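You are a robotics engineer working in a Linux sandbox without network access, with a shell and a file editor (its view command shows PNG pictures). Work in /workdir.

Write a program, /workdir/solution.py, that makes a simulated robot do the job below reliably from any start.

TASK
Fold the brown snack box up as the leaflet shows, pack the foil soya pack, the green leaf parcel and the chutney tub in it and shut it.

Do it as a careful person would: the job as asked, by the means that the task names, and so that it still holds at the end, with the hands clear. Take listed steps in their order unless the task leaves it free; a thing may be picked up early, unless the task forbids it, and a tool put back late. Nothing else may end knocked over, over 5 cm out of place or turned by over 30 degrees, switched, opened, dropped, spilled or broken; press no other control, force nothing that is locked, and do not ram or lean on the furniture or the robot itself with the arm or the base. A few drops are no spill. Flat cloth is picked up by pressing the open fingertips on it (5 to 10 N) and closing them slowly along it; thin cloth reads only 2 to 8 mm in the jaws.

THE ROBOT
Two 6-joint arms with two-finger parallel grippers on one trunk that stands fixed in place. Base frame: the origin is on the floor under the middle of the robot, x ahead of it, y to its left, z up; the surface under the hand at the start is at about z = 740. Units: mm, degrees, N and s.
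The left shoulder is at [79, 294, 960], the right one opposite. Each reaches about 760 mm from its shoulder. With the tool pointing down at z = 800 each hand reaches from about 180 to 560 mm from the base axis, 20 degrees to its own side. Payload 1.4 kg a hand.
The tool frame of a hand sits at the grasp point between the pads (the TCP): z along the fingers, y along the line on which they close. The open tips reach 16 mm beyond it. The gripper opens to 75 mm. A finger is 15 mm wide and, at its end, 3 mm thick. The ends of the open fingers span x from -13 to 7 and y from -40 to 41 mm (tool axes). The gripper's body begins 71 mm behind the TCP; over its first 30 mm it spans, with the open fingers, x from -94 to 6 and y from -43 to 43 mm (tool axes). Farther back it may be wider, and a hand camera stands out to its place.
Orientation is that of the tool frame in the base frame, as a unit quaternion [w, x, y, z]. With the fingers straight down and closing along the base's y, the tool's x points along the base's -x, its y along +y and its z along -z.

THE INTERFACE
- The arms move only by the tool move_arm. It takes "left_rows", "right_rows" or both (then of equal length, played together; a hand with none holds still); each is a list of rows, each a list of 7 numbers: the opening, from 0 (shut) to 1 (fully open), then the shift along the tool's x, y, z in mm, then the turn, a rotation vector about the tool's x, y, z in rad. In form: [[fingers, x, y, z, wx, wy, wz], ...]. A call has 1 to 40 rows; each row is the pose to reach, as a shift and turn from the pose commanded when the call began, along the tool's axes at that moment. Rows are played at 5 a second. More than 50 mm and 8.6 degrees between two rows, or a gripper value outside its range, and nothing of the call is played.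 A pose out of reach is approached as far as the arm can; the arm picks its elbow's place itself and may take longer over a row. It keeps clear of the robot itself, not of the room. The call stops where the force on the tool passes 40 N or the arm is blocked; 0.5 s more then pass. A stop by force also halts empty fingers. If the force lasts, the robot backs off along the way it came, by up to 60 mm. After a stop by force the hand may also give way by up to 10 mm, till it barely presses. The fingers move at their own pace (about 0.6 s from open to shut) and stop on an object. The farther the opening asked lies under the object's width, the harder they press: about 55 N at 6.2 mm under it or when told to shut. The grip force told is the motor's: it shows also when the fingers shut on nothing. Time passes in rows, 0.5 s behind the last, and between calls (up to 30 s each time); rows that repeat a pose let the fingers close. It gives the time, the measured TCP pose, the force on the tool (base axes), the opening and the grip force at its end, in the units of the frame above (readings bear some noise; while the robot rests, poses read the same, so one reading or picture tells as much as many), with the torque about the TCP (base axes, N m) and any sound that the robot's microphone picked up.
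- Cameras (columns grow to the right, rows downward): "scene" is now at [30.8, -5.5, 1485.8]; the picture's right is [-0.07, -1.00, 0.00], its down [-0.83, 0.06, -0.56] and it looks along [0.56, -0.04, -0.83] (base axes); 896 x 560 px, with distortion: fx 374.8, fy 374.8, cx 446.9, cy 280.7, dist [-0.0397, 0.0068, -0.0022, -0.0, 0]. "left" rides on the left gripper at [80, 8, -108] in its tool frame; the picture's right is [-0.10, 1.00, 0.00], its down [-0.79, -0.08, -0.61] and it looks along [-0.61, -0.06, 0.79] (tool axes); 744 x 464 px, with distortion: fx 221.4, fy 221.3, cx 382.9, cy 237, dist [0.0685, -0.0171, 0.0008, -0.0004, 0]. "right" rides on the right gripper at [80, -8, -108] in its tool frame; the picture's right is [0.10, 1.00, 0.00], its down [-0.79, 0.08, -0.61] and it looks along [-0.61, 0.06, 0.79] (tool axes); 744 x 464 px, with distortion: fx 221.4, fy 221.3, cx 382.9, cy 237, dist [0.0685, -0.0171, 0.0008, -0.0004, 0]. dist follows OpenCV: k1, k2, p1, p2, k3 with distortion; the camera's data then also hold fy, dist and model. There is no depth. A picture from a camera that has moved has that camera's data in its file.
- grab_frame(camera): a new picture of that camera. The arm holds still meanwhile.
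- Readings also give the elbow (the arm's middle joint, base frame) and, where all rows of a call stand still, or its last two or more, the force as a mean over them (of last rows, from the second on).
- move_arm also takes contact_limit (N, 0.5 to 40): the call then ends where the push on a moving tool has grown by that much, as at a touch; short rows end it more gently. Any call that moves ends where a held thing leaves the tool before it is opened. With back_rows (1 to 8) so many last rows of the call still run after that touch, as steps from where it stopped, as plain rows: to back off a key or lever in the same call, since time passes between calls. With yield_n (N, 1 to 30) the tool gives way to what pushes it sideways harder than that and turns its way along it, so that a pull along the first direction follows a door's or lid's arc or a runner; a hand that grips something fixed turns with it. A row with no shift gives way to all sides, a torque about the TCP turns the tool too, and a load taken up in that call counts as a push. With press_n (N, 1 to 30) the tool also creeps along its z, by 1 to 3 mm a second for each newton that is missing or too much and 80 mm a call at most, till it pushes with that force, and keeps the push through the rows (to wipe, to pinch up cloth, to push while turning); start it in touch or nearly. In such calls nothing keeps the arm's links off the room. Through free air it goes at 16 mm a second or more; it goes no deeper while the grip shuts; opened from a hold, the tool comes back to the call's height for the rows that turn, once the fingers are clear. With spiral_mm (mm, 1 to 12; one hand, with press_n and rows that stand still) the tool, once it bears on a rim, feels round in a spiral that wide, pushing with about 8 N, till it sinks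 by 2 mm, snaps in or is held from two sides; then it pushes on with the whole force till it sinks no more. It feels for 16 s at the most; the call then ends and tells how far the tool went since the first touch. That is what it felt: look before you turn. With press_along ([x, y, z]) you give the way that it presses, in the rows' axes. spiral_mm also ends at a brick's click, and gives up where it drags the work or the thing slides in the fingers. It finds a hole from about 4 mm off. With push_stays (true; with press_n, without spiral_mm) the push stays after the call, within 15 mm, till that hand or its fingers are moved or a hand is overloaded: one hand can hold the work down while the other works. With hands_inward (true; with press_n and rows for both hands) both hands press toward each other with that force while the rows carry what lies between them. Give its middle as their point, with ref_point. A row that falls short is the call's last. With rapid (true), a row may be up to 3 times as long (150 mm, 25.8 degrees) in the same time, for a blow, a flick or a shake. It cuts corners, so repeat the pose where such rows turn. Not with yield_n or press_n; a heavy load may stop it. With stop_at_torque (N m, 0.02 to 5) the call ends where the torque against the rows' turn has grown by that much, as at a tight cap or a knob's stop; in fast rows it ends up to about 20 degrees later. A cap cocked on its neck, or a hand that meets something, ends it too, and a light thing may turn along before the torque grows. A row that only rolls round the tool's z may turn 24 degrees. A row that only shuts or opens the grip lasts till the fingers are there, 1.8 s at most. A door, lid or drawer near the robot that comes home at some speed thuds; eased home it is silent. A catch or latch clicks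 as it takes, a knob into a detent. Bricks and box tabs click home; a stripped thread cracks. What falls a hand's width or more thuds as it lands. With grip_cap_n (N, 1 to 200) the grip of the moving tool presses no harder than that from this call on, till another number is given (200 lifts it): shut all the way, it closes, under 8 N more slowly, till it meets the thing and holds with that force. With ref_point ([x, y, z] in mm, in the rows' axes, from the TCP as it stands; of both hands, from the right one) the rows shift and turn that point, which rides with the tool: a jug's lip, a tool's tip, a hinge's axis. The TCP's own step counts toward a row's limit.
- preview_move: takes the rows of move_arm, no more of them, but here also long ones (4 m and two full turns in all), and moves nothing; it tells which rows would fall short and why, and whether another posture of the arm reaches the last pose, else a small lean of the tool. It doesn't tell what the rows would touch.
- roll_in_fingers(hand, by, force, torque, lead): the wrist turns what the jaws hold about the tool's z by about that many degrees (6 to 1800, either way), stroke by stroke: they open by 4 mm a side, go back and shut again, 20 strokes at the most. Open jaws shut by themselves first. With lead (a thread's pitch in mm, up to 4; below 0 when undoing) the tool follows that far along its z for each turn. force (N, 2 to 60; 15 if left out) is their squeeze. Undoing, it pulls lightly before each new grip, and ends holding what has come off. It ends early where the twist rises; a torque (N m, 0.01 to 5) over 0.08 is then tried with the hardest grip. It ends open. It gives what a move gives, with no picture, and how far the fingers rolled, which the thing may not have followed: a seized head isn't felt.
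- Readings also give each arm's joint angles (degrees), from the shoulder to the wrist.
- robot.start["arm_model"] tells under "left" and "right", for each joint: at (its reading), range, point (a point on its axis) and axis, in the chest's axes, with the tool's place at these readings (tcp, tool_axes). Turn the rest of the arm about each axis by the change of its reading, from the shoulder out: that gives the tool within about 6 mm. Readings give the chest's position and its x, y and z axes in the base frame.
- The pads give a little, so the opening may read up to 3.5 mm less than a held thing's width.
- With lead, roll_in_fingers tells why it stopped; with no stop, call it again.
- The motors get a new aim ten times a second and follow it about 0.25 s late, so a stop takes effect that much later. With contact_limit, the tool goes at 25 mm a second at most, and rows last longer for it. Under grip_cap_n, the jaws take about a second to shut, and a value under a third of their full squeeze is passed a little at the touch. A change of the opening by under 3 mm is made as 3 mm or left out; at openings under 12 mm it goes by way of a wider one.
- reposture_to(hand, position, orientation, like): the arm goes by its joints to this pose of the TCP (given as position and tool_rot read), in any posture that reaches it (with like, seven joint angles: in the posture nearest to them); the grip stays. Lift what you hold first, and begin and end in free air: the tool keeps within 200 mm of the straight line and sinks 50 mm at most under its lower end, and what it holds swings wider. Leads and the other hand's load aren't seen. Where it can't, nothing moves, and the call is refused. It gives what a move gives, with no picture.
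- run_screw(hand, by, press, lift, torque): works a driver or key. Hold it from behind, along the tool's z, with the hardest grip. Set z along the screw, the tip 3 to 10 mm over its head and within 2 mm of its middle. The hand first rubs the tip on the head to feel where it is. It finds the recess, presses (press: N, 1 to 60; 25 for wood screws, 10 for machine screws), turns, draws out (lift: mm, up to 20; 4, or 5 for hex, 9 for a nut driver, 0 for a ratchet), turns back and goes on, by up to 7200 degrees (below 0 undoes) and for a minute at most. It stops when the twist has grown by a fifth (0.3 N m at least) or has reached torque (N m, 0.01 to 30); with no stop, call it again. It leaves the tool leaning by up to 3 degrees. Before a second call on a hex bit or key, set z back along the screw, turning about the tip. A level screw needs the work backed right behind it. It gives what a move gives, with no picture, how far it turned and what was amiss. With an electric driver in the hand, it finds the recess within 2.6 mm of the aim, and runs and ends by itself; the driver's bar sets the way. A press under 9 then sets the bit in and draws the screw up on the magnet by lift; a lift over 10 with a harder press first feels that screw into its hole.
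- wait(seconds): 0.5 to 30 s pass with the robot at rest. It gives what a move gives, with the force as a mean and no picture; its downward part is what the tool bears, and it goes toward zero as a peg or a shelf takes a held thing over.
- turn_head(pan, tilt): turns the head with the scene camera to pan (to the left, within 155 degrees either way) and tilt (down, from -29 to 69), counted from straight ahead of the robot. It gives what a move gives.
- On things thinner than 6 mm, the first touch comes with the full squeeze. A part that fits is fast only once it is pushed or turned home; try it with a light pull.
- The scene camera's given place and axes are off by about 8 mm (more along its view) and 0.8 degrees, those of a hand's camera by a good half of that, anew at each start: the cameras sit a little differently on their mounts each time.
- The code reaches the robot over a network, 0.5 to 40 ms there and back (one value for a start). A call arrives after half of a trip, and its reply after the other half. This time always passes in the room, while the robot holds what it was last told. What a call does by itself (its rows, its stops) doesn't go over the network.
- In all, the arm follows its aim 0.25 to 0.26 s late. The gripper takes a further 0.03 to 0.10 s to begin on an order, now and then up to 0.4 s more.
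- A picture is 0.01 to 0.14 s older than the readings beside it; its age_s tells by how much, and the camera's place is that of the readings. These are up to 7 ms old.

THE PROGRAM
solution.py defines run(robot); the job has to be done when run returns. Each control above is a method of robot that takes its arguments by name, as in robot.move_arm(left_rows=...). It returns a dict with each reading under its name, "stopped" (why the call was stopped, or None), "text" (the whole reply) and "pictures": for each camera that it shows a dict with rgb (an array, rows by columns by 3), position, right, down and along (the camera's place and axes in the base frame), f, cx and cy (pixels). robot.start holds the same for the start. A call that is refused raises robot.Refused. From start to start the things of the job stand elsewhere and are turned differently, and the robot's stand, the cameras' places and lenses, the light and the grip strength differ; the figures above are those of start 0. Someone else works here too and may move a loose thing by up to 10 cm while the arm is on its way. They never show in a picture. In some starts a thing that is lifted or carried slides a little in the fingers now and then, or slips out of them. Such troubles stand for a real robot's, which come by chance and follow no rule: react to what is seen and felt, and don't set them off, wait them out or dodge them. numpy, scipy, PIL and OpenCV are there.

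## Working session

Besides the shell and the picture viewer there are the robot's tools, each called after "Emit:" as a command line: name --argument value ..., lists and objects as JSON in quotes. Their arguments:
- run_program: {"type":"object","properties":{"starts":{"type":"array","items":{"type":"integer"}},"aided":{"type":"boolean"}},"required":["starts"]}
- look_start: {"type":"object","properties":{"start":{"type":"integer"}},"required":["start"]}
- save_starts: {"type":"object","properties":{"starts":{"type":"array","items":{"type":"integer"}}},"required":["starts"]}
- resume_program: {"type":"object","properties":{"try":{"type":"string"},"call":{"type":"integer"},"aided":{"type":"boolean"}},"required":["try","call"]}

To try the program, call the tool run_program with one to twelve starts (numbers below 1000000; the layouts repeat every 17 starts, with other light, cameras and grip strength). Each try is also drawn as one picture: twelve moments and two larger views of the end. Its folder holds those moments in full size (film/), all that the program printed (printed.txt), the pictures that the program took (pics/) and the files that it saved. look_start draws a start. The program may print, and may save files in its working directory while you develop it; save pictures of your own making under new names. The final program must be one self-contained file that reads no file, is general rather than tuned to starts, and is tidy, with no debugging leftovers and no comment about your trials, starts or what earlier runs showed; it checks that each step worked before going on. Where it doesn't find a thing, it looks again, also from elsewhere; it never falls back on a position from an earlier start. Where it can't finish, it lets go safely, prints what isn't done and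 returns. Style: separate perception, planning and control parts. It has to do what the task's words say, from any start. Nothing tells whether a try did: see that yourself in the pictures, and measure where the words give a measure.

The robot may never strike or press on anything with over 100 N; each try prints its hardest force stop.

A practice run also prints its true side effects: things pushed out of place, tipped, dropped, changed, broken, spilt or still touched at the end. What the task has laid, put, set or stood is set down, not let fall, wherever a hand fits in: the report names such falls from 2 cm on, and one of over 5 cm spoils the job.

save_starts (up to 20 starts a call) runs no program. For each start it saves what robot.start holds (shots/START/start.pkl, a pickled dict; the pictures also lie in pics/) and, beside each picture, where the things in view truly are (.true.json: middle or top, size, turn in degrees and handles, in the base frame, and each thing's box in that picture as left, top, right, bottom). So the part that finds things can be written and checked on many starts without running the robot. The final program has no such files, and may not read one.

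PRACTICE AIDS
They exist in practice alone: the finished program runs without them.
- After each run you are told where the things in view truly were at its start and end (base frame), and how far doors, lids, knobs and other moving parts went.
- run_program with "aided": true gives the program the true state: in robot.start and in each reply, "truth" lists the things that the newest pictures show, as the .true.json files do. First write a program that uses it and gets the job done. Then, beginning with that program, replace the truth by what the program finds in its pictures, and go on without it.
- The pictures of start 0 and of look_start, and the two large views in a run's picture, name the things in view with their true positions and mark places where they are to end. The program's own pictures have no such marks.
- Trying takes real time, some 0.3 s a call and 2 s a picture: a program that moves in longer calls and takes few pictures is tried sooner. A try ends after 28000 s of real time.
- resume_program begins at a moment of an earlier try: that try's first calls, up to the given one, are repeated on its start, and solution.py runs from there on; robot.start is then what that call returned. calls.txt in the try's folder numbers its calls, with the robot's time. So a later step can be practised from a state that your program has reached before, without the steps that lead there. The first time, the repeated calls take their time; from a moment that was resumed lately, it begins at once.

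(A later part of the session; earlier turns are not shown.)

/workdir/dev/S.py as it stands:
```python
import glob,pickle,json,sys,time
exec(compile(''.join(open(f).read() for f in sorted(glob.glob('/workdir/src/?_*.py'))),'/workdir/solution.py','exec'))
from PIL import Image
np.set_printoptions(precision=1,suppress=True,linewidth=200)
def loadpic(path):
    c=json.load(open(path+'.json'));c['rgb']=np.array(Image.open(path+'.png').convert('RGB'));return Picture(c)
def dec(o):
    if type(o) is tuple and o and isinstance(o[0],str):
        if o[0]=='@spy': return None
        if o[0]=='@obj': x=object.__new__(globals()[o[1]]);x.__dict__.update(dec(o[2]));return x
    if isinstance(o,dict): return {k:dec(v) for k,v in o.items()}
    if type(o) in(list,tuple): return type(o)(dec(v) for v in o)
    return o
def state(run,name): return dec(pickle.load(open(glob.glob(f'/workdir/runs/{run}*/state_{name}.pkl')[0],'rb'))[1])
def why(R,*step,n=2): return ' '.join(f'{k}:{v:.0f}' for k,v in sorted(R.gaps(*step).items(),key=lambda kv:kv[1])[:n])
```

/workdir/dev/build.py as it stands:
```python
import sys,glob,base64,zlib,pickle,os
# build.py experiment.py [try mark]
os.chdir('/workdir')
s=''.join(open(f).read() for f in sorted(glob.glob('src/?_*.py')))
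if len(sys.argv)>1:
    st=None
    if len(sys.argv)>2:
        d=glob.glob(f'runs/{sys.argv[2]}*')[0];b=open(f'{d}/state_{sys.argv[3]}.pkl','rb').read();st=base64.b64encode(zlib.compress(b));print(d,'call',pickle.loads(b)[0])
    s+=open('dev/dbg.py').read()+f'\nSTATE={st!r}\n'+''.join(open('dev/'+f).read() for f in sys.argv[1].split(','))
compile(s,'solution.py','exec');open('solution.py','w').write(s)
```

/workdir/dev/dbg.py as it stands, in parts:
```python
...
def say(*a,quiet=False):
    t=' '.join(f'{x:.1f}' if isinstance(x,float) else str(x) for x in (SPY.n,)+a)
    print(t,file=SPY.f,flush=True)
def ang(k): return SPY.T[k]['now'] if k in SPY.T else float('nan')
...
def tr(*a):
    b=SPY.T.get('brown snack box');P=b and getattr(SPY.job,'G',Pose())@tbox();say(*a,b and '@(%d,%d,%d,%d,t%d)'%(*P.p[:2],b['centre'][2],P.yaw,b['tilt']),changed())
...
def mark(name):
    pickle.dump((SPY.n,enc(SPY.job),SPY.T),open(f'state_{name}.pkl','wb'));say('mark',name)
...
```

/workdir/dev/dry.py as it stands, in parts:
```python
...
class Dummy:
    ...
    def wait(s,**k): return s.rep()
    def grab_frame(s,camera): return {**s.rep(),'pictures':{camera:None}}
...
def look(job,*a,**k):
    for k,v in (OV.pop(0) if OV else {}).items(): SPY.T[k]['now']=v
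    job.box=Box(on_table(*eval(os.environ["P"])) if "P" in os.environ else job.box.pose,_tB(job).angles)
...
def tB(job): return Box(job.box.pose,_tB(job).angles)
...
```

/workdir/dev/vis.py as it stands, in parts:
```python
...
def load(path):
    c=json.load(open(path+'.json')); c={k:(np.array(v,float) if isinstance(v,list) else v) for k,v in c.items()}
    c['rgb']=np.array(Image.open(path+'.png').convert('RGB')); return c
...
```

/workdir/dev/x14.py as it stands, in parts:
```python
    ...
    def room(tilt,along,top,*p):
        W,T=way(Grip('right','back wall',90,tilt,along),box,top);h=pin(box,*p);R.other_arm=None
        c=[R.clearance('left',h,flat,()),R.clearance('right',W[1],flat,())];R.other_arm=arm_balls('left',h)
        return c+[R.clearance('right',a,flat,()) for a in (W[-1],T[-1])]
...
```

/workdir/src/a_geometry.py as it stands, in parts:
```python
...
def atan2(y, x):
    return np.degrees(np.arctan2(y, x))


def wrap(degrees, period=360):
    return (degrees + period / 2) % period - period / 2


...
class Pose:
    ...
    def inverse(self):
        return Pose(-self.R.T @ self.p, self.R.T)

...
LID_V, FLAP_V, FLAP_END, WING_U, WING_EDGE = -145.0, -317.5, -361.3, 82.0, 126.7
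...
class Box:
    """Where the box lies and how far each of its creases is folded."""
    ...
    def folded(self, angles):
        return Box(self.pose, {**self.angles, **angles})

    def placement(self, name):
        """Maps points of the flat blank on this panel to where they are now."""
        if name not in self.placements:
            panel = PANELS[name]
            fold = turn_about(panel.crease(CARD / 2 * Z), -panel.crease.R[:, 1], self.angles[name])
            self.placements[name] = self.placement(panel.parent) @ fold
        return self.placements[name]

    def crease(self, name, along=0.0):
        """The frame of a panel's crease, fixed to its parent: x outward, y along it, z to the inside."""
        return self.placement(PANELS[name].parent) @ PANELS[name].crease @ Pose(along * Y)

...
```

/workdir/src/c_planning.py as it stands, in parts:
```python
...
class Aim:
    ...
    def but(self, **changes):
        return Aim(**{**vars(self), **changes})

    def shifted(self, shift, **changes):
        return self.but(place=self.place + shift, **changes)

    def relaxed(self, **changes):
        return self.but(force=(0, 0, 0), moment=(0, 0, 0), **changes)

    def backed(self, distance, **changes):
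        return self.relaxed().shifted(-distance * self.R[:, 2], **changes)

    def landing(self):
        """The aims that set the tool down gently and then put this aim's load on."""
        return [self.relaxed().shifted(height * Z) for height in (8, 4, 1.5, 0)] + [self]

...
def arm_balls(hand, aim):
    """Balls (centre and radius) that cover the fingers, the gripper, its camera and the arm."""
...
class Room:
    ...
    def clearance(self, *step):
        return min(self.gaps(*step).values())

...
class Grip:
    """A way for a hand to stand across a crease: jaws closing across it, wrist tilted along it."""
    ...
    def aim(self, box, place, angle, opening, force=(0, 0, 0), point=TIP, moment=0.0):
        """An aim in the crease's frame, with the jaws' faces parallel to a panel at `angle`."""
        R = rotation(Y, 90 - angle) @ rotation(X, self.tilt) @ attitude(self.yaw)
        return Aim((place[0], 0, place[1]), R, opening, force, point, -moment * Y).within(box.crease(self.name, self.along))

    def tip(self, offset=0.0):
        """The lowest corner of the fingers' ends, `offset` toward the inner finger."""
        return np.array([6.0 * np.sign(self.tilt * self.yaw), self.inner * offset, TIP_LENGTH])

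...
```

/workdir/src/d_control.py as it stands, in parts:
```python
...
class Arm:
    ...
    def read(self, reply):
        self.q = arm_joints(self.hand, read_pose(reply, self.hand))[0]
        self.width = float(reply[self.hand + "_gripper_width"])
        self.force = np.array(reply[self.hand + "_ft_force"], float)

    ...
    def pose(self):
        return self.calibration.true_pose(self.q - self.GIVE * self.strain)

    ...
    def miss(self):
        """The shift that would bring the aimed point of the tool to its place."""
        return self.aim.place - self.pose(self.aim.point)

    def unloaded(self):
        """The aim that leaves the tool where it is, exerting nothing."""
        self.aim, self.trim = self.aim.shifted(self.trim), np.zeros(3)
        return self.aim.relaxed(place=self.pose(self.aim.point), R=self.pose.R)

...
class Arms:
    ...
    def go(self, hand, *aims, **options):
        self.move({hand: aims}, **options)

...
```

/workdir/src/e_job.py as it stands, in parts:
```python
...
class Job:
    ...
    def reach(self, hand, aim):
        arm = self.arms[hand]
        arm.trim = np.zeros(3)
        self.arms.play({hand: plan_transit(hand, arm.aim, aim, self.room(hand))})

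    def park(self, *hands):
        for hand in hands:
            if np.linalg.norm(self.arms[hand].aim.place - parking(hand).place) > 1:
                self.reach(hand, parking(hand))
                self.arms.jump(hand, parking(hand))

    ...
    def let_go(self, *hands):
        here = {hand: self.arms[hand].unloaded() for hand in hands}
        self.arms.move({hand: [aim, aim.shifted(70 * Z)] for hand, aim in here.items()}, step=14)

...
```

```bash
bash /workdir/dev/L
```

```text
/workdir/runs/065_start6
463 look @(384,-71,741,0,t0) RS=89 LS=89 RFE=90 LFE=90 RBE=91 LBE=89 FW=90 WT=78 IW=101 BW=22 LID=2 RW=88 LW=89 FL=62
463 [67, 67, 68, 73, 91, 86, 79, 69, 51, 34, 36, 38, 39, 41, 42, 42, 42, 43, 43]
471 [91, 26, -33]
473 sweep [ 2.1 -1.9 -0.9] @(384,-69,742,0,t0) BW=90 LID=12
477 free @(384,-68,742,-1,t0) 
477 mark up
479 tuck [ 2.8 -0.3  1.7] 74.6 13.0 @(384,-67,742,-1,t0) LID=28
481 tuck [ 3.8 -1.1  2. ] 74.6 14.0 @(383,-66,742,-1,t0) LID=43
483 tuck [ 2.8 -2.1 -0.9] 74.6 14.0 @(383,-66,741,-1,t0) LID=56
485 tuck [ 2.7 -3.9 -0.5] 74.6 14.0 @(383,-66,741,-1,t0) LID=67
487 tuck [ 1.2  4.8 -7.2] 67.6 13.0 @(383,-67,741,-1,t0) BW=85 LID=69 FL=73
489 tuck [  2.3  10.2 -12.6] 64.5 9.0 @(383,-72,741,0,t0) LID=67 FL=80
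491 tuck [  2.   10.6 -13.2] 64.5 6.0 @(383,-75,741,0,t0) 
493 tuck [  2.3  12.2 -17.4] 65.0 5.0 @(383,-76,741,0,t0) 
495 tuck [  2.9  13.4 -18.1] 65.8 2.0 @(383,-79,741,0,t0) LID=69 FL=77
497 tuck [  2.6  14.3 -14.6] 66.3 -1.0 @(384,-82,741,0,t0) 
499 tuck [ 4.  20.7 -9.9] 66.0 -11.0 @(383,-92,741,0,t0) LID=72
501 tuck [ 4.4 25.7 -8.7] 65.8 -18.0 @(382,-99,741,0,t0) 
503 tuck [  4.7  27.2 -12.9] 66.3 -18.0 @(382,-99,741,0,t0) FL=75
503 mark tucked
504 close [10.9 15.5  5.3] 70.7 @(381,-95,741,0,t0) BW=90 LID=86 FL=40
505 close [ 9.9 13.7 -3.2] 74.6 @(381,-95,741,0,t0) FL=25
506 press [10.1 12.9 -1.6] 90.5 87.8 @(381,-95,741,0,t0) LID=88 FL=14
506 mark pressed
507 off 84.6 68.3 @(381,-95,741,0,t0) BW=85 LID=68 FL=37
511 look @(381,-101,741,-1,t0) RBE=89 BW=34 LID=36 FL=39
511 34.5 35.8 38.9
513 look @(381,-101,741,-1,t0) 
513 34.5 35.8 38.9
513 end @(381,-101,741,-1,t0) 
513 mark end
```

```bash
cd /workdir/dev; cat > x16.py <<'EOF'
Job.look=true_look
def sweep(g,box,bw,lid,a,angle,push=0):
    face=box.crease('back wall',g.along).inverse()@box.folded({'back wall':bw,'lid':lid}).placement('lid')
    return g.aim(box,face((0,LID_V-a,-2))[::2],angle,0,face.R@[0,0,push],g.tip())
def tuck(g,box,gape,fl,push=0,down=1,s=33,b=26):
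    at=box.folded({'back wall':90,'lid':90-gape,'flap':fl});C=box.crease('back wall',g.along).inverse()
    rear=(C@at.placement('lid'))((0,FLAP_V+b,0))[::2];front=(C@at.placement('flap'))((0,FLAP_V-s,0))[::2];d=rear-front;w=np.hypot(*d)
    return g.aim(box,rear,90+atan2(d[1],d[0]),w,(push,0,-down),g.tip(-w/2))
def experiment(job):
    A=job.arms;job.park('left');job.look();box=job.box;g=Grip('right','back wall',90,10,-15);bw=box.angles['back wall'];fl=box.angles['flap']
    W=[g.aim(box,(r,25),45,0,point=g.tip()) for r in (240,195)]+[sweep(g,box,*k) for k in((bw,0,152,45),(50,3,150,45),(75,7,148,50,.5),(90,14,142,55,.8),(90,30,130,60,.8),(90,45,110,60,1),(90,56,92,60,1.2),(90,64,85,60,1.5))]
    f=Grip('left','back wall',90,10,15);T0=tuck(f,box,27,fl-10,0,0,42)
    R=job.room(keep_clear=arm_balls('right',W[-1]));say([round(job.room().clearance('right',a,Box(box.pose),())) for a in W],R.clearance('left',T0,Box(box.pose),()))
    A.go('right',A['right'].aim.but(opening=0),grip_cap_n=200);job.reach('right',W[0])
    for a in W: A.go('right',a,step=14);tr('sweep',A['right'].miss())
    job.look();mark('up');box=job.box;T0=tuck(f,box,27,fl-10,0,0,42)
    job.reach('left',T0.backed(40));A.go('left',T0,tuck(f,box,22,fl-5,0,1,38),step=10);tr('taken',A['left'].miss())
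    stop=g.aim(box,(7,0),55,0,(0,0,-14),g.tip())
    A.go('right',W[-1].backed(25),g.aim(box,(40,80),55,0,point=g.tip()),stop.relaxed().shifted(box.pose.R@[0,-12,20]),*stop.landing(),step=14);job.look();mark('stopped');box=job.box
    T=[tuck(f,box,*k) for k in((21,78,1),(20,92,2.5),(18,108,4),(13,106,4,3),(9,100,3,4,22),(5,95,1,4,11))]
    say([round(job.room('left').clearance('left',a,Box(box.pose),())) for a in T])
    for a in T: A.go('left',a,step=8,hold=1,grip_cap_n=20);SPY.grab_frame(camera='scene');tr('tuck',A['left'].miss(),A['left'].width,SPY.T['FW']['centre'][1])
    mark('tucked')
    last=f.aim(box,(-135,55),90,24,(0,0,-8),f.tip(-12));A.go('left',last,step=8,hold=3);SPY.grab_frame(camera='scene');tr('press',A['left'].miss(),ang('BW'),ang('LID'))
    mark('pressed')
    job.let_go('left');tr('off',ang('BW'),ang('LID'));a=A['right'].unloaded();A.go('right',a,a.backed(60));job.box=tB(job);job.park('right','left')
    for k in range(2): A.robot.wait(seconds=20);job.look();say(ang('BW'),ang('LID'),ang('FL'))
EOF
python build.py x16.py 063 placed; python dry.py
```

```text
runs/063_start6 call 461
463 [52, 58, 56, 48, 66, 85, 96, 82, 67, 61] 22.0
475 mark up
478 mark stopped
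478 [66, 58, 48, 34, 35, 35]
490 mark tucked
492 mark pressed
499 22.1 2.3 61.7
500 22.1 2.3 61.7
500 mark end
```

Emit:
resume_program --try "063_start6" --call 461 --aided true

```text
start 6: the program ran to its end; ended at 913 s after 28 calls; force stops 0; side effects: foil soya pack was let fall 3 cm into its place; picture: runs/066_start6/film.png
truly, at the start (base frame, mm): brown snack box middle [414.0, -35.0, 741.0], turned 146.0 degrees; foil soya pack middle [343.0, 250.0, 750.0], turned 120.0 degrees; brown snack box inside top [413.0, -37.0, 743.0], turned 146.0 degrees; green leaf parcel middle [519.0, 263.0, 750.0], turned 127.0 degrees; chutney tub middle [639.0, 199.0, 750.0], turned -158.0 degrees; brown snack box right back ear middle [254.0, -69.0, 741.0], turned to 0.0 degrees (shut 90.0, open 0.0); brown snack box right side middle [321.0, 29.0, 741.0], turned to 0.0 degrees (shut 90.0, open 0.0); brown snack box back wall middle [347.0, -133.0, 741.0], turned to -0.0 degrees (shut 90.0, open 0.0); brown snack box right lid wing middle [197.0, -171.0, 741.0], turned to 0.0 degrees (shut 90.0, open 0.0); brown snack box right front ear middle [387.0, 126.0, 741.0], turned to -0.0 degrees (shut 90.0, open 0.0); brown snack box lid middle [284.0, -226.0, 741.0], turned to -0.0 degrees (shut 90.0, open 0.0); brown snack box left back ear middle [441.0, -196.0, 741.0], turned to 0.0 degrees (shut 90.0, open 0.0); brown snack box front wall middle [481.0, 62.0, 741.0], turned to -0.0 degrees (shut 90.0, open 0.0); brown snack box left side middle [507.0, -99.0, 741.0], turned to -0.0 degrees (shut 90.0, open 0.0); brown snack box left lid wing middle [366.0, -287.0, 741.0], turned to 0.0 degrees (shut 90.0, open 0.0); brown snack box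 wall top middle [498.0, 87.0, 741.0], turned to -0.0 degrees (shut 90.0, open 0.0)
truly, at the end (base frame, mm): brown snack box middle [442.0, 301.0, 741.0], turned 168.0 degrees; foil soya pack middle [439.0, 425.0, 750.0], turned 168.0 degrees; brown snack box inside top [442.0, 299.0, 743.0], turned 168.0 degrees; green leaf parcel middle [483.0, 294.0, 753.0], turned 92.0 degrees; chutney tub middle [639.0, 199.0, 750.0], turned -158.0 degrees; brown snack box wall top middle [461.0, 387.0, 795.0], turned to 77.9 degrees (shut 90.0, open 0.0); brown snack box inner wall middle [460.0, 384.0, 770.0], turned to 101.1 degrees (shut 90.0, open 0.0); brown snack box front wall middle [461.0, 391.0, 768.0], turned to 89.6 degrees (shut 90.0, open 0.0); brown snack box lid middle [396.0, 89.0, 803.0], turned to 2.2 degrees (shut 90.0, open 0.0); brown snack box lid flap middle [379.0, 13.0, 864.0], turned to 61.9 degrees (shut 90.0, open 0.0); brown snack box right front ear middle [404.0, 399.0, 769.0], turned to 89.6 degrees (shut 90.0, open 0.0); brown snack box left side middle [527.0, 282.0, 768.0], turned to 88.8 degrees (shut 90.0, open 0.0); brown snack box right lid wing middle [316.0, 113.0, 823.0], turned to 87.5 degrees (shut 90.0, open 0.0); brown snack box left lid wing middle [478.0, 77.0, 823.0], turned to 88.8 degrees (shut 90.0, open 0.0); brown snack box right side middle [357.0, 319.0, 768.0], turned to 88.8 degrees (shut 90.0, open 0.0); brown snack box left back ear middle [479.0, 202.0, 769.0], turned to 89.1 degrees (shut 90.0, open 0.0)
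truly, parts that move: brown snack box right back ear turns from 90 (shut) to 0 (open) degrees: 0 at the start, 0 to 90.7 on the way, 90.6 at the end; brown snack box right side turns from 90 (shut) to 0 (open) degrees: 0 at the start, 0 to 88.8 on the way, 88.8 at the end; brown snack box back wall turns from 90 (shut) to 0 (open) degrees: -0 at the start, -0 to 83.7 on the way, 24.7 at the end; brown snack box right lid wing turns from 90 (shut) to 0 (open) degrees: 0 at the start, 0 to 87.5 on the way, 87.5 at the end; brown snack box right front ear turns from 90 (shut) to 0 (open) degrees: -0 at the start, -0 to 89.6 on the way, 89.6 at the end; brown snack box lid turns from 90 (shut) to 0 (open) degrees: -0 at the start, -0 to 11.8 on the way, 2.2 at the end; brown snack box left back ear turns from 90 (shut) to 0 (open) degrees: 0 at the start, 0 to 89.2 on the way, 89.1 at the end; brown snack box front wall turns from 90 (shut) to 0 (open) degrees: -0 at the start, -0 to 89.6 on the way, 89.6 at the end
```

```bash
bash /workdir/dev/L
```

```text
/workdir/runs/066_start6
464 look @(384,-71,741,0,t0) RS=89 LS=89 RFE=90 LFE=90 RBE=91 LBE=89 FW=90 WT=78 IW=101 BW=22 LID=2 RW=88 LW=89 FL=62
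464 [52, 58, 56, 48, 66, 85, 96, 82, 67, 61] 22.0
467 sweep [ 1.4 -0.6  0.4] @(384,-71,741,0,t0) 
468 sweep [ 4.4 -2.7  1.2] @(384,-71,741,0,t0) 
469 sweep [ 0.9 -0.8  0.1] @(384,-71,741,0,t0) 
470 sweep [ 3.4 -1.2  1.2] @(384,-70,741,0,t0) BW=47 LID=6
471 sweep [ 4.6 -1.   0.7] @(382,-55,742,-4,t0) BW=68 LID=10
472 sweep [ 5.1 -1.4  1.3] @(382,-30,741,-6,t0) BW=79 LID=12
473 sweep [ 2.1 -1.6  0.7] @(383,-12,741,-7,t0) BW=84
474 sweep [ 4.4 -0.8  0.4] @(392,31,742,-10,t0) BW=74 LID=9
475 sweep [ 3.7 -2.5  0.7] @(393,118,741,-4,t0) BW=51 LID=6
476 sweep [ 6.2 -1.5  0.9] @(398,136,741,-5,t0) BW=45
478 look @(398,136,741,-5,t0) 
478 mark up
480 taken [ 1.6 -2.8  4.8] @(398,136,741,-5,t0) 
484 look @(442,312,741,-11,t0) BW=25 LID=2
484 mark stopped
484 [17, -1, -146, -149, -1, 35]
486 tuck [2.2 4.1 2.3] 49.4 391.0 @(442,312,741,-11,t0) 
488 tuck [ 3.9 10.2 -0.8] 43.4 391.0 @(442,312,741,-11,t0) 
489 ! left hand out of reach, approached as far as the arm can row 2 (row 2: joint 4 at its end (1 is at the shoulder); short by 2.0 mm and 5.0 degrees)
489 Stopped('left hand out of reach, approached as far as the arm can') ["experiment:for a in T: A.go('left',a,step=8,hold=1,grip_cap_n=20);SPY.g", 'go:self.move({hand: aims}, **options)', 'move:self.play({hand: path[1:] + path[-1:] * hold for hand, path ', 'play:raise (Slipped if slipped else Stopped)(trouble)']
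489 end @(442,312,741,-11,t0) 
489 mark end
```

```bash
cd /workdir/dev; python - <<'EOF'
s=open('x16.py').read()
s=s.replace("    A.go('right',A['right'].aim.but(opening=0),grip_cap_n=200);","""    k=Grip('left','front wall',-90,0,15);stop=k.aim(box,(8,0),52,0,(0,0,-14),k.tip());say(job.room().clearance('left',stop,Box(box.pose),()))
    A.go('left',A['left'].aim.but(opening=0),grip_cap_n=200);job.reach('left',stop.backed(60));A.go('left',*stop.landing(),step=14)
    A.go('right',A['right'].aim.but(opening=0),grip_cap_n=200);""")
s=s.replace("    job.reach('left',T0.backed(40))","    a=A['left'].unloaded();A.go('left',a,a.backed(70));assert box.angles['lid']>55\n    job.reach('left',T0.backed(40))")
open('x16.py','w').write(s)
EOF
python build.py x16.py 063 placed; python dry.py , BW=90,LID=64 | head -4
```

```text
runs/063_start6 call 461
463 [52, 58, 56, 48, 66, 85, 96, 82, 67, 61] 22.0
463 35.3
478 mark up
482 mark stopped
```

Emit:
resume_program --try "063_start6" --call 461 --aided true

```text
start 6: the program ran to its end; ended at 976 s after 52 calls; force stops 0; side effects: foil soya pack was let fall 3 cm into its place; picture: runs/067_start6/film.png
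truly, at the start (base frame, mm): brown snack box middle [414.0, -35.0, 741.0], turned 146.0 degrees; foil soya pack middle [343.0, 250.0, 750.0], turned 120.0 degrees; brown snack box inside top [413.0, -37.0, 743.0], turned 146.0 degrees; green leaf parcel middle [519.0, 263.0, 750.0], turned 127.0 degrees; chutney tub middle [639.0, 199.0, 750.0], turned -158.0 degrees; brown snack box right back ear middle [254.0, -69.0, 741.0], turned to 0.0 degrees (shut 90.0, open 0.0); brown snack box right side middle [321.0, 29.0, 741.0], turned to 0.0 degrees (shut 90.0, open 0.0); brown snack box back wall middle [347.0, -133.0, 741.0], turned to -0.0 degrees (shut 90.0, open 0.0); brown snack box right lid wing middle [197.0, -171.0, 741.0], turned to 0.0 degrees (shut 90.0, open 0.0); brown snack box right front ear middle [387.0, 126.0, 741.0], turned to -0.0 degrees (shut 90.0, open 0.0); brown snack box lid middle [284.0, -226.0, 741.0], turned to -0.0 degrees (shut 90.0, open 0.0); brown snack box left back ear middle [441.0, -196.0, 741.0], turned to 0.0 degrees (shut 90.0, open 0.0); brown snack box front wall middle [481.0, 62.0, 741.0], turned to -0.0 degrees (shut 90.0, open 0.0); brown snack box left side middle [507.0, -99.0, 741.0], turned to -0.0 degrees (shut 90.0, open 0.0); brown snack box left lid wing middle [366.0, -287.0, 741.0], turned to 0.0 degrees (shut 90.0, open 0.0); brown snack box wall top middle [498.0, 87.0, 741.0], turned to -0.0 degrees (shut 90.0, open 0.0)
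truly, at the end (base frame, mm): brown snack box middle [378.0, -82.0, 741.0], turned 177.0 degrees; foil soya pack middle [417.0, 276.0, 750.0], turned 118.0 degrees; chutney tub middle [639.0, 199.0, 750.0], turned -158.0 degrees; brown snack box right back ear middle [315.0, -166.0, 768.0], turned to 89.8 degrees (shut 90.0, open 0.0); brown snack box back wall middle [372.0, -174.0, 768.0], turned to 87.8 degrees (shut 90.0, open 0.0); brown snack box right lid wing middle [295.0, -81.0, 770.0], turned to 88.1 degrees (shut 90.0, open 0.0); brown snack box right side middle [291.0, -76.0, 768.0], turned to 89.7 degrees (shut 90.0, open 0.0); brown snack box lid middle [377.0, -89.0, 791.0], turned to 94.4 degrees (shut 90.0, open 0.0)
truly, parts that move: brown snack box right back ear turns from 90 (shut) to 0 (open) degrees: 0 at the start, 0 to 90.7 on the way, 89.8 at the end; brown snack box right side turns from 90 (shut) to 0 (open) degrees: 0 at the start, 0 to 89.7 on the way, 89.7 at the end; brown snack box back wall turns from 90 (shut) to 0 (open) degrees: -0 at the start, -0 to 90.5 on the way, 87.8 at the end; brown snack box right lid wing turns from 90 (shut) to 0 (open) degrees: 0 at the start, 0 to 88.1 on the way, 88.1 at the end; brown snack box right front ear turns from 90 (shut) to 0 (open) degrees: -0 at the start, -0 to 89.6 on the way, 89.6 at the end; brown snack box lid turns from 90 (shut) to 0 (open) degrees: -0 at the start, -0 to 94.4 on the way, 94.4 at the end; brown snack box left back ear turns from 90 (shut) to 0 (open) degrees: 0 at the start, 0 to 90.1 on the way, 90.1 at the end; brown snack box front wall turns from 90 (shut) to 0 (open) degrees: -0 at the start, -0 to 89.6 on the way, 89.6 at the end
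```

```bash
bash /workdir/dev/L | tail -n +9
```

```text
474 sweep [ 1.3 -0.9  0.3] @(383,-66,743,-2,t1) BW=70 LID=10
475 sweep [ 4.2 -1.2  0.6] @(383,-66,741,-2,t0) BW=90 LID=12
476 sweep [ 2.9  0.1 -0.3] @(383,-65,753,-1,t7) LID=20
477 sweep [3.4 0.8 0.4] @(383,-65,741,-2,t0) LID=40
478 sweep [ 1.5 -2.  -2.3] @(383,-66,741,-2,t0) LID=50
479 sweep [ 2.  -3.2 -1.8] @(383,-66,741,-2,t0) LID=58
482 look @(383,-66,741,-2,t0) 
482 mark up
485 taken [ 1.1 -1.   4.1] @(383,-65,741,-2,t0) LID=69
489 look @(383,-65,741,-2,t0) 
489 mark stopped
489 [66, 58, 48, 34, 35, 35]
491 tuck [ 2.3 -1.8  3.5] 48.1 15.0 @(383,-65,741,-2,t0) LID=72 FL=71
493 tuck [3.4 4.  0.6] 45.2 10.0 @(383,-71,741,-2,t0) BW=86 LID=76 FL=78
495 tuck [ 2.6  5.7 -2.9] 36.9 9.0 @(383,-71,741,-2,t0) FL=99
497 tuck [5.  3.3 4.4] 36.7 9.0 @(383,-71,741,-2,t0) LID=83 FL=94
499 tuck [2.8 7.1 3.4] 33.8 9.0 @(384,-71,741,-2,t0) LID=87 FL=91
501 tuck [1.1 7.1 3.1] 30.4 9.0 @(384,-71,741,-2,t0) 
501 mark tucked
503 press [ 0.2 -3.3  4. ] 87.8 94.4 @(384,-72,741,-3,t0) BW=88 LID=94 FL=85
503 mark pressed
504 off 87.8 94.4 @(384,-71,741,-2,t0) 
511 look @(384,-71,741,-2,t0) 
511 87.8 94.4 85.4
513 look @(384,-71,741,-2,t0) 
513 87.8 94.4 85.4
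513 end @(384,-71,741,-2,t0) 
513 mark end
```

```bash
cd /workdir; for r in 023 032 035; do echo == $r; cut -c1-110 runs/${r}*/log.txt | head -24; done; for r in 046 050; do echo == $r; cut -c1-130 runs/${r}*/log.txt | grep -v mark; done
```

```text
== 023
49 [array([-7.2,  2.5, -0.6]), array([-1.7, -0.5,  1.3])]
50 [(array([-3.9,  1.7, -0.9]), array([-5. ,  1.7,  0. ])), (array([-2.1,  0. ,  1.4]), array([-1.2, -0.4,  0.
54 look ([402.0, -42.0, 742.0], -28.0, 0) 
57 [array([-6.7,  2.3, -1.6]), array([1.4, 0.5, 1.4])]
59 [(array([-3.4,  2. , -1.5]), array([-9.1,  3.2,  0. ])), (array([0.4, 0.8, 1.3]), array([1.4, 0.8, 0. ]))]
63 look ([400.0, -48.0, 742.0], -24.0, 0) 
63 mark slid
63 pry {'hand': 'right', 'name': 'right side', 'yaw': -90, 'tilt': -12, 'along': 0, 'inner': np.int64(-1), 'co
69 pried 49.1 [-14.3  -2.7   4.1] ([397.0, -47.0, 741.0], -24.0, 0) RS=42
70 ! stopped stopped in row 5 (right hand): the held thing left the tool; the commanded pose is now the measur
70 ! stopped in row 5 (right hand) the held thing left the tool; the commanded pose is now the measured one
73 look ([397.0, -47.0, 742.0], -24.0, 0) RS=15
73 pry {'hand': 'right', 'name': 'right side', 'yaw': -90, 'tilt': -12, 'along': 0, 'inner': np.int64(-1), 'co
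77 pried 48.4 [-14.7  -6.7   3.2] ([395.0, -46.0, 741.0], -24.0, 0) RS=59
81 look ([395.0, -46.0, 742.0], -24.0, 0) RS=28
81 pry {'hand': 'right', 'name': 'right side', 'yaw': -90, 'tilt': -12, 'along': 0, 'inner': np.int64(-1), 'co
85 pried 19.0 [ 5.3 -4.8 10.4] ([392.0, -45.0, 741.0], -24.0, 0) RS=118
89 look ([397.0, -48.0, 742.0], -24.0, 0) RS=67
89 pinch {'hand': 'right', 'name': 'right side', 'yaw': -90, 'tilt': -30, 'along': 0, 'inner': np.int64(-1), '
92 gripped 2.3 ([400.0, -48.0, 742.0], -24.0, 0) RS=74
93 peak [-6.5 -4.6 -4.1] [-2.9  2.4 11.2] ([400.0, -49.0, 741.0], -23.0, 0) RS=145 RFE=-16 RBE=-16
98 look ([397.0, -50.0, 742.0], -24.0, 0) RS=86 RFE=-18 RBE=-19
98 mark rs
98 pry {'hand': 'right', 'name': 'left side', 'yaw': 90, 'tilt': 12, 'along': 0, 'inner': np.int64(1), 'cost':
== 032
139 over right right side y-90 t-12 a0 32
144 leaned 52.8 [-1.8 -2.1  1.1] @(381,-32,741,-5,t0) RS=103 LS=80 RFE=-18 RBE=-18
145 over 15.6 [-15.2  -2.1  -4. ] @(381,-32,741,-5,t0) RS=149 RFE=-31 RBE=-31
149 look @(389,-34,742,-6,t0) RS=89 RFE=-18 RBE=-19
149 over right left side y90 t0 a-35 45
152 leaned 52.0 [ 5.  -1.6  7. ] @(390,-34,741,-6,t0) LS=113
153 over 19.0 [-6.1 -2.1 -1.3] @(389,-34,741,-6,t0) LS=146 LFE=-20 LBE=-20
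154 ! stopped stopped in row 3 (right hand): the held thing left the tool; the commanded pose is now the measu
157 look @(377,-30,742,-5,t0) LS=85 LFE=-6 LBE=-6
157 mark over
161 squeeze left left front ear y-90 t120 a-10
163 swept [3.9 6.3 9.7] @(371,-30,742,-4,t0) LS=102 LFE=2
164 squeezed 32.8 [0.4 1.  4.2] @(371,-30,742,-4,t0) LS=103
168 look @(368,-29,742,-3,t0) LS=85
168 squeeze left right front ear y-90 t-105 a10
170 swept [-1.3  2.2 16.1] @(368,-29,742,-3,t0) RS=114 RFE=1
171 squeezed 38.5 [-8.   2.4 13.9] @(368,-29,742,-3,t0) RS=110
175 look @(369,-29,742,-3,t0) RS=89
180 squeeze right left back ear y-90 t-105 a10
182 swept [ 7.9 -5.4 15.2] @(369,-29,742,-3,t0) LS=103 LBE=3
183 squeezed 35.1 [-0.1 -3.6  9.3] @(369,-29,742,-3,t0) 
187 look @(369,-29,742,-3,t0) LS=85
187 AttributeError("'NoneType' object has no attribute 'hand'") ["experiment:job.squeeze_ear('left back ear','
187 end @(369,-29,742,-3,t0) 
== 035
157 move left right side y90 t0 a0
166 look @(391,-18,742,-1,t0) RS=88 LS=85 RFE=-18 LFE=-6 RBE=-19 LBE=-6
170 pinch left left front ear y-90 t60 a-8 -6.5 145
175 gripped 2.1 @(391,-18,742,-1,t0) 
176 peak [ 3.7 -4.2  6.7] [-5.9  5.5  0.8] @(391,-18,742,-1,t0) LFE=144
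182 look @(391,-18,742,-1,t0) LFE=80
182 pinch left right front ear y-90 t-75 a8 1.6 162
187 gripped 2.3 @(391,-18,742,-1,t0) RFE=2
188 peak [-0.2  2.4  0.1] [ 2.9 -4.3  1.3] @(391,-18,742,-1,t0) RFE=162
194 look @(391,-18,742,-1,t0) RFE=91
195 mark fears
199 pinch right left back ear y90 t-90 a8 -6.5 162
202 gripped 2.3 @(391,-18,742,-1,t0) 
203 peak [ 0.1 -2.3  1.3] [4.7 2.9 3. ] @(391,-18,742,-1,t0) LBE=159 FW=-2
208 look @(391,-18,742,-1,t0) LS=83 LBE=82
208 pinch right right back ear y90 t75 a-8 1.4 162
211 gripped 2.1 @(390,-18,742,-1,t0) RBE=1
212 peak [-0.4 -1.  -0.1] [2.8 3.7 4.2] @(390,-18,741,-1,t0) RBE=162 FW=-0
217 look @(390,-18,742,-1,t0) RBE=83
218 mark ears
218 pry left inner wall y-90 t-24 a0 24
224 pried 57.5 [-10.1  -3.6   2.5] @(391,-15,742,-1,t0) WT=14 IW=18
228 look @(391,-15,742,-1,t0) WT=-0 IW=3
228 mark pry1
== 046
218 right left side y90 t20 a-45
230 lifted [392.0, 150.0, 761.0] @(391,-17,762,-1,t9) RS=89 LS=66 RFE=91 LFE=80 RBE=83 LBE=82
234 under @(392,-22,761,-1,t9) 
236 down @(394,-26,741,-1,t0) LS=90 FW=15 WT=10 IW=9
237 roll [90.3 30.  33.5] [ 1.5 -1.2 -4.7] [-1.4 -0.1  0.5] @(394,-26,741,-1,t0) 
238 roll [78.4 30.  50.4] [ 0.6 -1.5 -4.3] [-2.4 -0.5 -0.4] @(394,-26,741,-1,t0) FW=20 WT=16 IW=13
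239 roll [63.7 30.  63.8] [ 2.8 -1.5 -3.5] [-1.7 -0.3 -0.4] @(394,-26,741,-1,t0) LFE=82 FW=22 WT=32
240 roll [47.6 30.  74.8] [ 3.7  2.3 -6.1] [-2.2 -0.4 -1.5] @(394,-26,741,-1,t0) LFE=87 FW=39 WT=30 IW=10
241 roll [30.1 30.  83.5] [ 6.5  3.8 -7.7] [-1.2  0.1 -1.3] @(394,-26,741,-1,t0) FW=55 WT=26 IW=8
242 roll [11.1 30.  88.2] [ 8.5  6.5 -5.5] [-1.1  0.2 -2.4] @(394,-26,741,-1,t0) LFE=89 FW=70 WT=25
243 roll [-8.4 30.  88.5] [ 9.4  7.3 -3.8] [-0.7  0.2 -1.8] @(394,-25,741,-1,t0) FW=83
244 roll [-24.5  30.   79.4] [19.1  6.6 -2.4] [-1.1  0.2 -2.2] @(394,-25,741,-1,t0) FW=90 WT=42 IW=12
245 roll [-32.7  30.   66.7] [16.6  7.6 -0.4] [ 0.3  0.3 -2.8] @(394,-25,741,-1,t0) WT=64
246 roll [-34.9  30.   50.7] [11.5  7.6  0.5] [ 2.8  0.4 -2.5] @(394,-25,741,-1,t0) RFE=89 FW=80 WT=89 IW=20
247 roll [-29.6  30.   34. ] [7.3 7.4 4.7] [ 5.6  0.5 -5. ] @(394,-25,741,-1,t0) FW=86 WT=57 IW=87
248 squeeze 45.0 [2.7 2.4 8.8] @(393,-23,741,-2,t0) FW=88 WT=81 IW=72
249 squeeze 31.2 [4.8 3.2 7.1] @(393,-23,741,-2,t0) IW=76
250 ! stopped stopped in row 3 (left hand): the held thing left the tool; the commanded pose is now the measured one
251 squeeze 18.5 [4.7 3.9 9.3] @(393,-23,741,-2,t0) WT=74 IW=97
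252 squeeze 8.6 [1.1 4.  9.3] @(393,-22,741,-2,t0) FW=90 WT=70 IW=110
256 opened @(393,-22,742,-2,t0) IW=97
256 end @(393,-22,742,-2,t0) 
== 050
276 look @(399,-14,742,-8,t0) RS=90 LS=90 RFE=90 LFE=90 RBE=83 LBE=79 FW=90 WT=82 IW=97
276 skip
284 ! stopped stopped in row 5 (left hand): the arm was blocked (hand on something outside); the commanded pose is now the measure
284 left 34 125.7 8.2 [  0.   10.8   4.3 -12.1   6.5   0.3] [-3.3  4.  37. ]
293 ! stopped stopped in row 3 (left hand): the force on the tool passed its limit at 40 N (the readings are from after the stop);
293 left 30 185.4 34.0 [ 0.   9.4  4.9 17.3  3.6  0.2] [-2.6  2.  36.9]
294 skip
294 end @(400,-16,742,-8,t0) 
```

```bash
cd /workdir; cut -c1-130 runs/049*/log.txt | grep -v mark; sed -n '/^STATE=/,$p' runs/049*/solution.py | tail -n +2 | diff - dev/x9.py && echo same; cut -c1-110 runs/054*/log.txt | grep -v mark; sed -n 25,40p runs/023*/log.txt | cut -c1-100
```

```text
255 held @(392,-22,741,-2,t0) RS=90 LS=91 RFE=90 LFE=90 RBE=83 LBE=82 FW=90 WT=70 IW=110
256 turn [ -0.3 -11.8   7.2] 89.9 69.4 109.1 @(392,-22,741,-2,t0) 
257 turn [ -1.6 -18.1  11.9] 90.0 70.0 110.0 @(392,-22,741,-2,t0) 
258 turn [ -1.2 -15.6  10.1] 89.9 71.2 108.9 @(393,-21,741,-3,t0) 
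259 turn [ -0.7 -14.7  11.2] 89.9 71.2 108.9 @(393,-21,741,-3,t0) 
260 turn [-4.9 -4.7  8.1] 90.0 70.7 109.4 @(397,-18,742,-5,t0) 
261 turn [-6.9  1.9  3.2] 89.9 71.3 108.8 @(399,-17,741,-7,t0) 
262 turn [-7.1  1.9 -1.4] 89.9 71.4 108.7 @(399,-17,741,-7,t0) 
266 press 8 [-9.7  1.1 -1.1] [ -4.6 -11.1   9.4] 89.9 73.1 107.1 @(399,-17,741,-7,t0) WT=73 IW=107
267 press 14 [-10.5   1.9  -1.6] [ -1.6 -13.   13.8] 89.7 78.9 101.5 @(399,-16,741,-7,t0) WT=79 IW=102
268 ! heard click, click
268 press 20 [-11.9   1.8   0.2] [ -1.3 -13.9  20.8] 89.6 80.8 99.6 @(399,-16,741,-7,t0) WT=81 IW=100
269 ! stopped stopped in row 5 (left hand): the arm was blocked (hand on something outside); the commanded pose is now the measure
269 Stopped('stopped in row 5 (left hand): the arm was blocked (hand on something outside); the commanded pose is now the measured
269 end @(399,-13,741,-8,t0) IW=97
same
281 pinch right left back ear y90 t-93 a8 79.0 162
284 gripped 2.3 @(398,-14,741,-8,t0) RS=90 LS=90 RFE=90 LFE=90 RBE=83 LBE=79 FW=90 WT=82 IW=97
285 peak [ 6.9 -0.2  2.8] [ 0.1 -0.3 -0.8] @(397,-15,742,-9,t0) LBE=156
291 look @(396,-15,742,-10,t0) LBE=89
291 pinch right right back ear y90 t105 a-8 83.0 162
294 gripped 2.1 @(396,-16,742,-9,t0) 
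295 peak [0.1 4.3 0.5] [ 0.  -3.7  1.3] @(396,-16,742,-9,t0) RBE=160
301 look @(396,-16,742,-10,t0) RBE=91
306 look @(396,-16,742,-10,t0) 
312 right back wall y90 t0 a0
316 tilted [323.0, -355.0, 775.0] @(396,-12,754,-11,t6) IW=99
319 sweep @(399,-10,742,-11,t0) LID=15 FL=2
320 sweep @(399,-10,742,-10,t0) 
321 sweep @(399,-10,741,-10,t0) 
322 sweep @(399,-10,741,-10,t0) LID=16
323 sweep @(399,-10,741,-10,t0) BW=80 LID=15
328 look @(399,-11,741,-10,t0) BW=23 LID=2
328 AssertionError() ['experiment:ears(job);raise_back(job)', "raise_back:A.go('right',W[-2],W[-3],W[-4],W[-5]
328 end @(399,-11,741,-10,t0) 
102 pried 48.4 [-5.9 -3.4 10.5] ([396.0, -50.0, 741.0], -24.0, 0) RS=86 LS=46 RFE=-18 RBE=-19
106 look ([396.0, -49.0, 742.0], -24.0, 0) RS=86 LS=18 RFE=-18 RBE=-19
106 pry {'hand': 'right', 'name': 'left side', 'yaw': 90, 'tilt': 12, 'along': 0, 'inner': np.int64(
110 pried 46.5 [-6.6 -1.7  8.6] ([393.0, -49.0, 741.0], -24.0, 0) RS=86 LS=68 RFE=-18 RBE=-19
114 look ([392.0, -47.0, 742.0], -23.0, 0) RS=86 LS=35 RFE=-18 RBE=-19
114 pinch {'hand': 'right', 'name': 'left side', 'yaw': 90, 'tilt': 45, 'along': -35, 'inner': np.in
117 gripped 2.1 ([377.0, -40.0, 742.0], -22.0, 0) RS=86 LS=52 RFE=-18? RBE=-19
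118 peak [  6.2 -11.8  -3.1] [-4.4 -1.2 13.1] ([391.0, -37.0, 741.0], -21.0, 0) RS=86 LS=140 RFE=-18
123 look ([399.0, -41.0, 742.0], -22.0, 0) RS=86 LS=80 RFE=-18? LFE=-1 RBE=-19 LBE=-1
123 mark ls
123 TypeError("'NoneType' object is not subscriptable") ["experiment:for n in('left front ear','righ
123 end ([399.0, -41.0, 742.0], -22.0, 0) RS=86 LS=80 RFE=-18? LFE=-1 RBE=-19 LBE=-1
```

```bash
cd /workdir; ls runs | sed 's/.*_start//' | sort -n | uniq -c | tr '\n' ' '; echo; ls runs/*/look_*.pkl | wc -l; for d in runs/0[01]*; do echo -n "$(basename $d):$(ls $d/pics/*scene.png 2>/dev/null | wc -l) "; done; echo; cd dev; python - <<'EOF'
from S import *
for s in range(17):
    T={}
    for c in('scene','left','right'):
        for t in json.load(open(f'../shots/{s}/pics/000_{c}.true.json'))['things']: T[t['name']]=t
    print(s,*[(k[:5],[int(x) for x in T[k]['centre'][:2]],int(wrap(T[k]['yaw'],180)),tuple(int(x) for x in T[k]['size']) if s<2 else sum(T[k]['size'])) for k in('brown snack box','foil soya pack','green leaf parcel','chutney tub') if k in T],[k for k in T if not k.startswith(('brown','foil','green leaf','chut','goal'))])
EOF
```

```text
      7 1       4 4      47 6       1 7       1 13       1 14       7 16       1 31 
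142
002_start4:3 003_start1:1 004_start1:1 005_start1:1 006_start1:1 007_start1:1 008_start1:1 009_start4:1 010_start4:1 011_start4:1 012_start1:2 012_start13:2 012_start7:2 013_start14:3 013_start31:3 014_start16:2 015_start16:3 016_start16:0 017_start16:0 018_start16:3 019_start16:0 
0 ('brown', [456, -72], 15, (173, 183, 3)) ('foil ', [407, 190], 29, (106, 54, 21)) ('green', [540, 312], 55, (110, 40, 21)) ('chutn', [661, 146], -19, (48, 48, 21)) []
1 ('brown', [335, -58], -2, (173, 183, 3)) ('foil ', [301, 226], 67, (106, 54, 21)) ('green', [465, 278], 86, (110, 40, 21)) ('chutn', [539, 15], -43, (48, 48, 21)) []
2 ('brown', [430, -152], 7, 359.0) ('foil ', [368, 249], 61, 181.0) ('green', [537, 201], -10, 171.0) ('chutn', [346, 126], 49, 117.0) []
3 ('brown', [509, -126], -8, 359.0) ('foil ', [446, 175], 6, 181.0) ('green', [575, 243], -90, 171.0) ('chutn', [635, 39], 49, 117.0) []
4 ('brown', [296, -70], 1, 359.0) ('foil ', [253, 212], -30, 181.0) ('green', [410, 191], -70, 171.0) ('chutn', [598, 119], 61, 117.0) []
5 ('brown', [366, -126], -20, 359.0) ('foil ', [597, 176], -22, 181.0) ('green', [505, 283], -13, 171.0) ('chutn', [414, 157], -3, 117.0) []
6 ('brown', [414, -35], -34, 359.0) ('foil ', [343, 250], -60, 181.0) ('green', [519, 263], -53, 171.0) ('chutn', [639, 199], 22, 117.0) []
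7 ('brown', [342, -2], 15, 359.0) ('foil ', [311, 342], 67, 181.0) ('green', [491, 335], 63, 171.0) ('chutn', [460, 206], -74, 117.0) []
8 ('brown', [531, -222], -9, 359.0) ('foil ', [488, 217], -40, 181.0) ('green', [473, 99], 20, 171.0) ('chutn', [680, 16], -6, 117.0) ['cup rack']
9 ('brown', [361, -145], 6, 359.0) ('foil ', [330, 156], -90, 181.0) ('green', [475, 150], 35, 171.0) ('chutn', [551, 35], -50, 117.0) []
10 ('brown', [379, -263], 1, 359.0) ('foil ', [356, 47], 22, 181.0) ('green', [647, 34], -1, 171.0) ('chutn', [605, -125], 20, 117.0) []
11 ('brown', [463, -282], 19, 359.0) ('foil ', [497, 146], 23, 181.0) ('green', [654, -138], -61, 171.0) ('chutn', [614, 34], -17, 117.0) []
12 ('brown', [428, -80], 20, 359.0) ('foil ', [350, 213], -50, 181.0) ('green', [532, 286], 82, 171.0) ('chutn', [564, 158], -69, 117.0) []
13 ('brown', [336, -7], -2, 359.0) ('foil ', [253, 271], -18, 181.0) ('green', [529, 103], -53, 171.0) ('chutn', [552, -9], -69, 117.0) []
14 ('brown', [436, -66], 1, 359.0) ('foil ', [714, 96], 86, 181.0) ('green', [485, 243], 41, 171.0) ('chutn', [588, 93], 35, 117.0) []
15 ('brown', [455, -123], 34, 359.0) ('foil ', [505, 159], 32, 181.0) ('green', [645, 75], 79, 171.0) ('chutn', [329, 118], 82, 117.0) []
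16 ('brown', [333, -147], 5, 359.0) ('foil ', [468, 297], -61, 181.0) ('green', [433, 158], 6, 171.0) ('chutn', [271, 195], 86, 117.0) []
```

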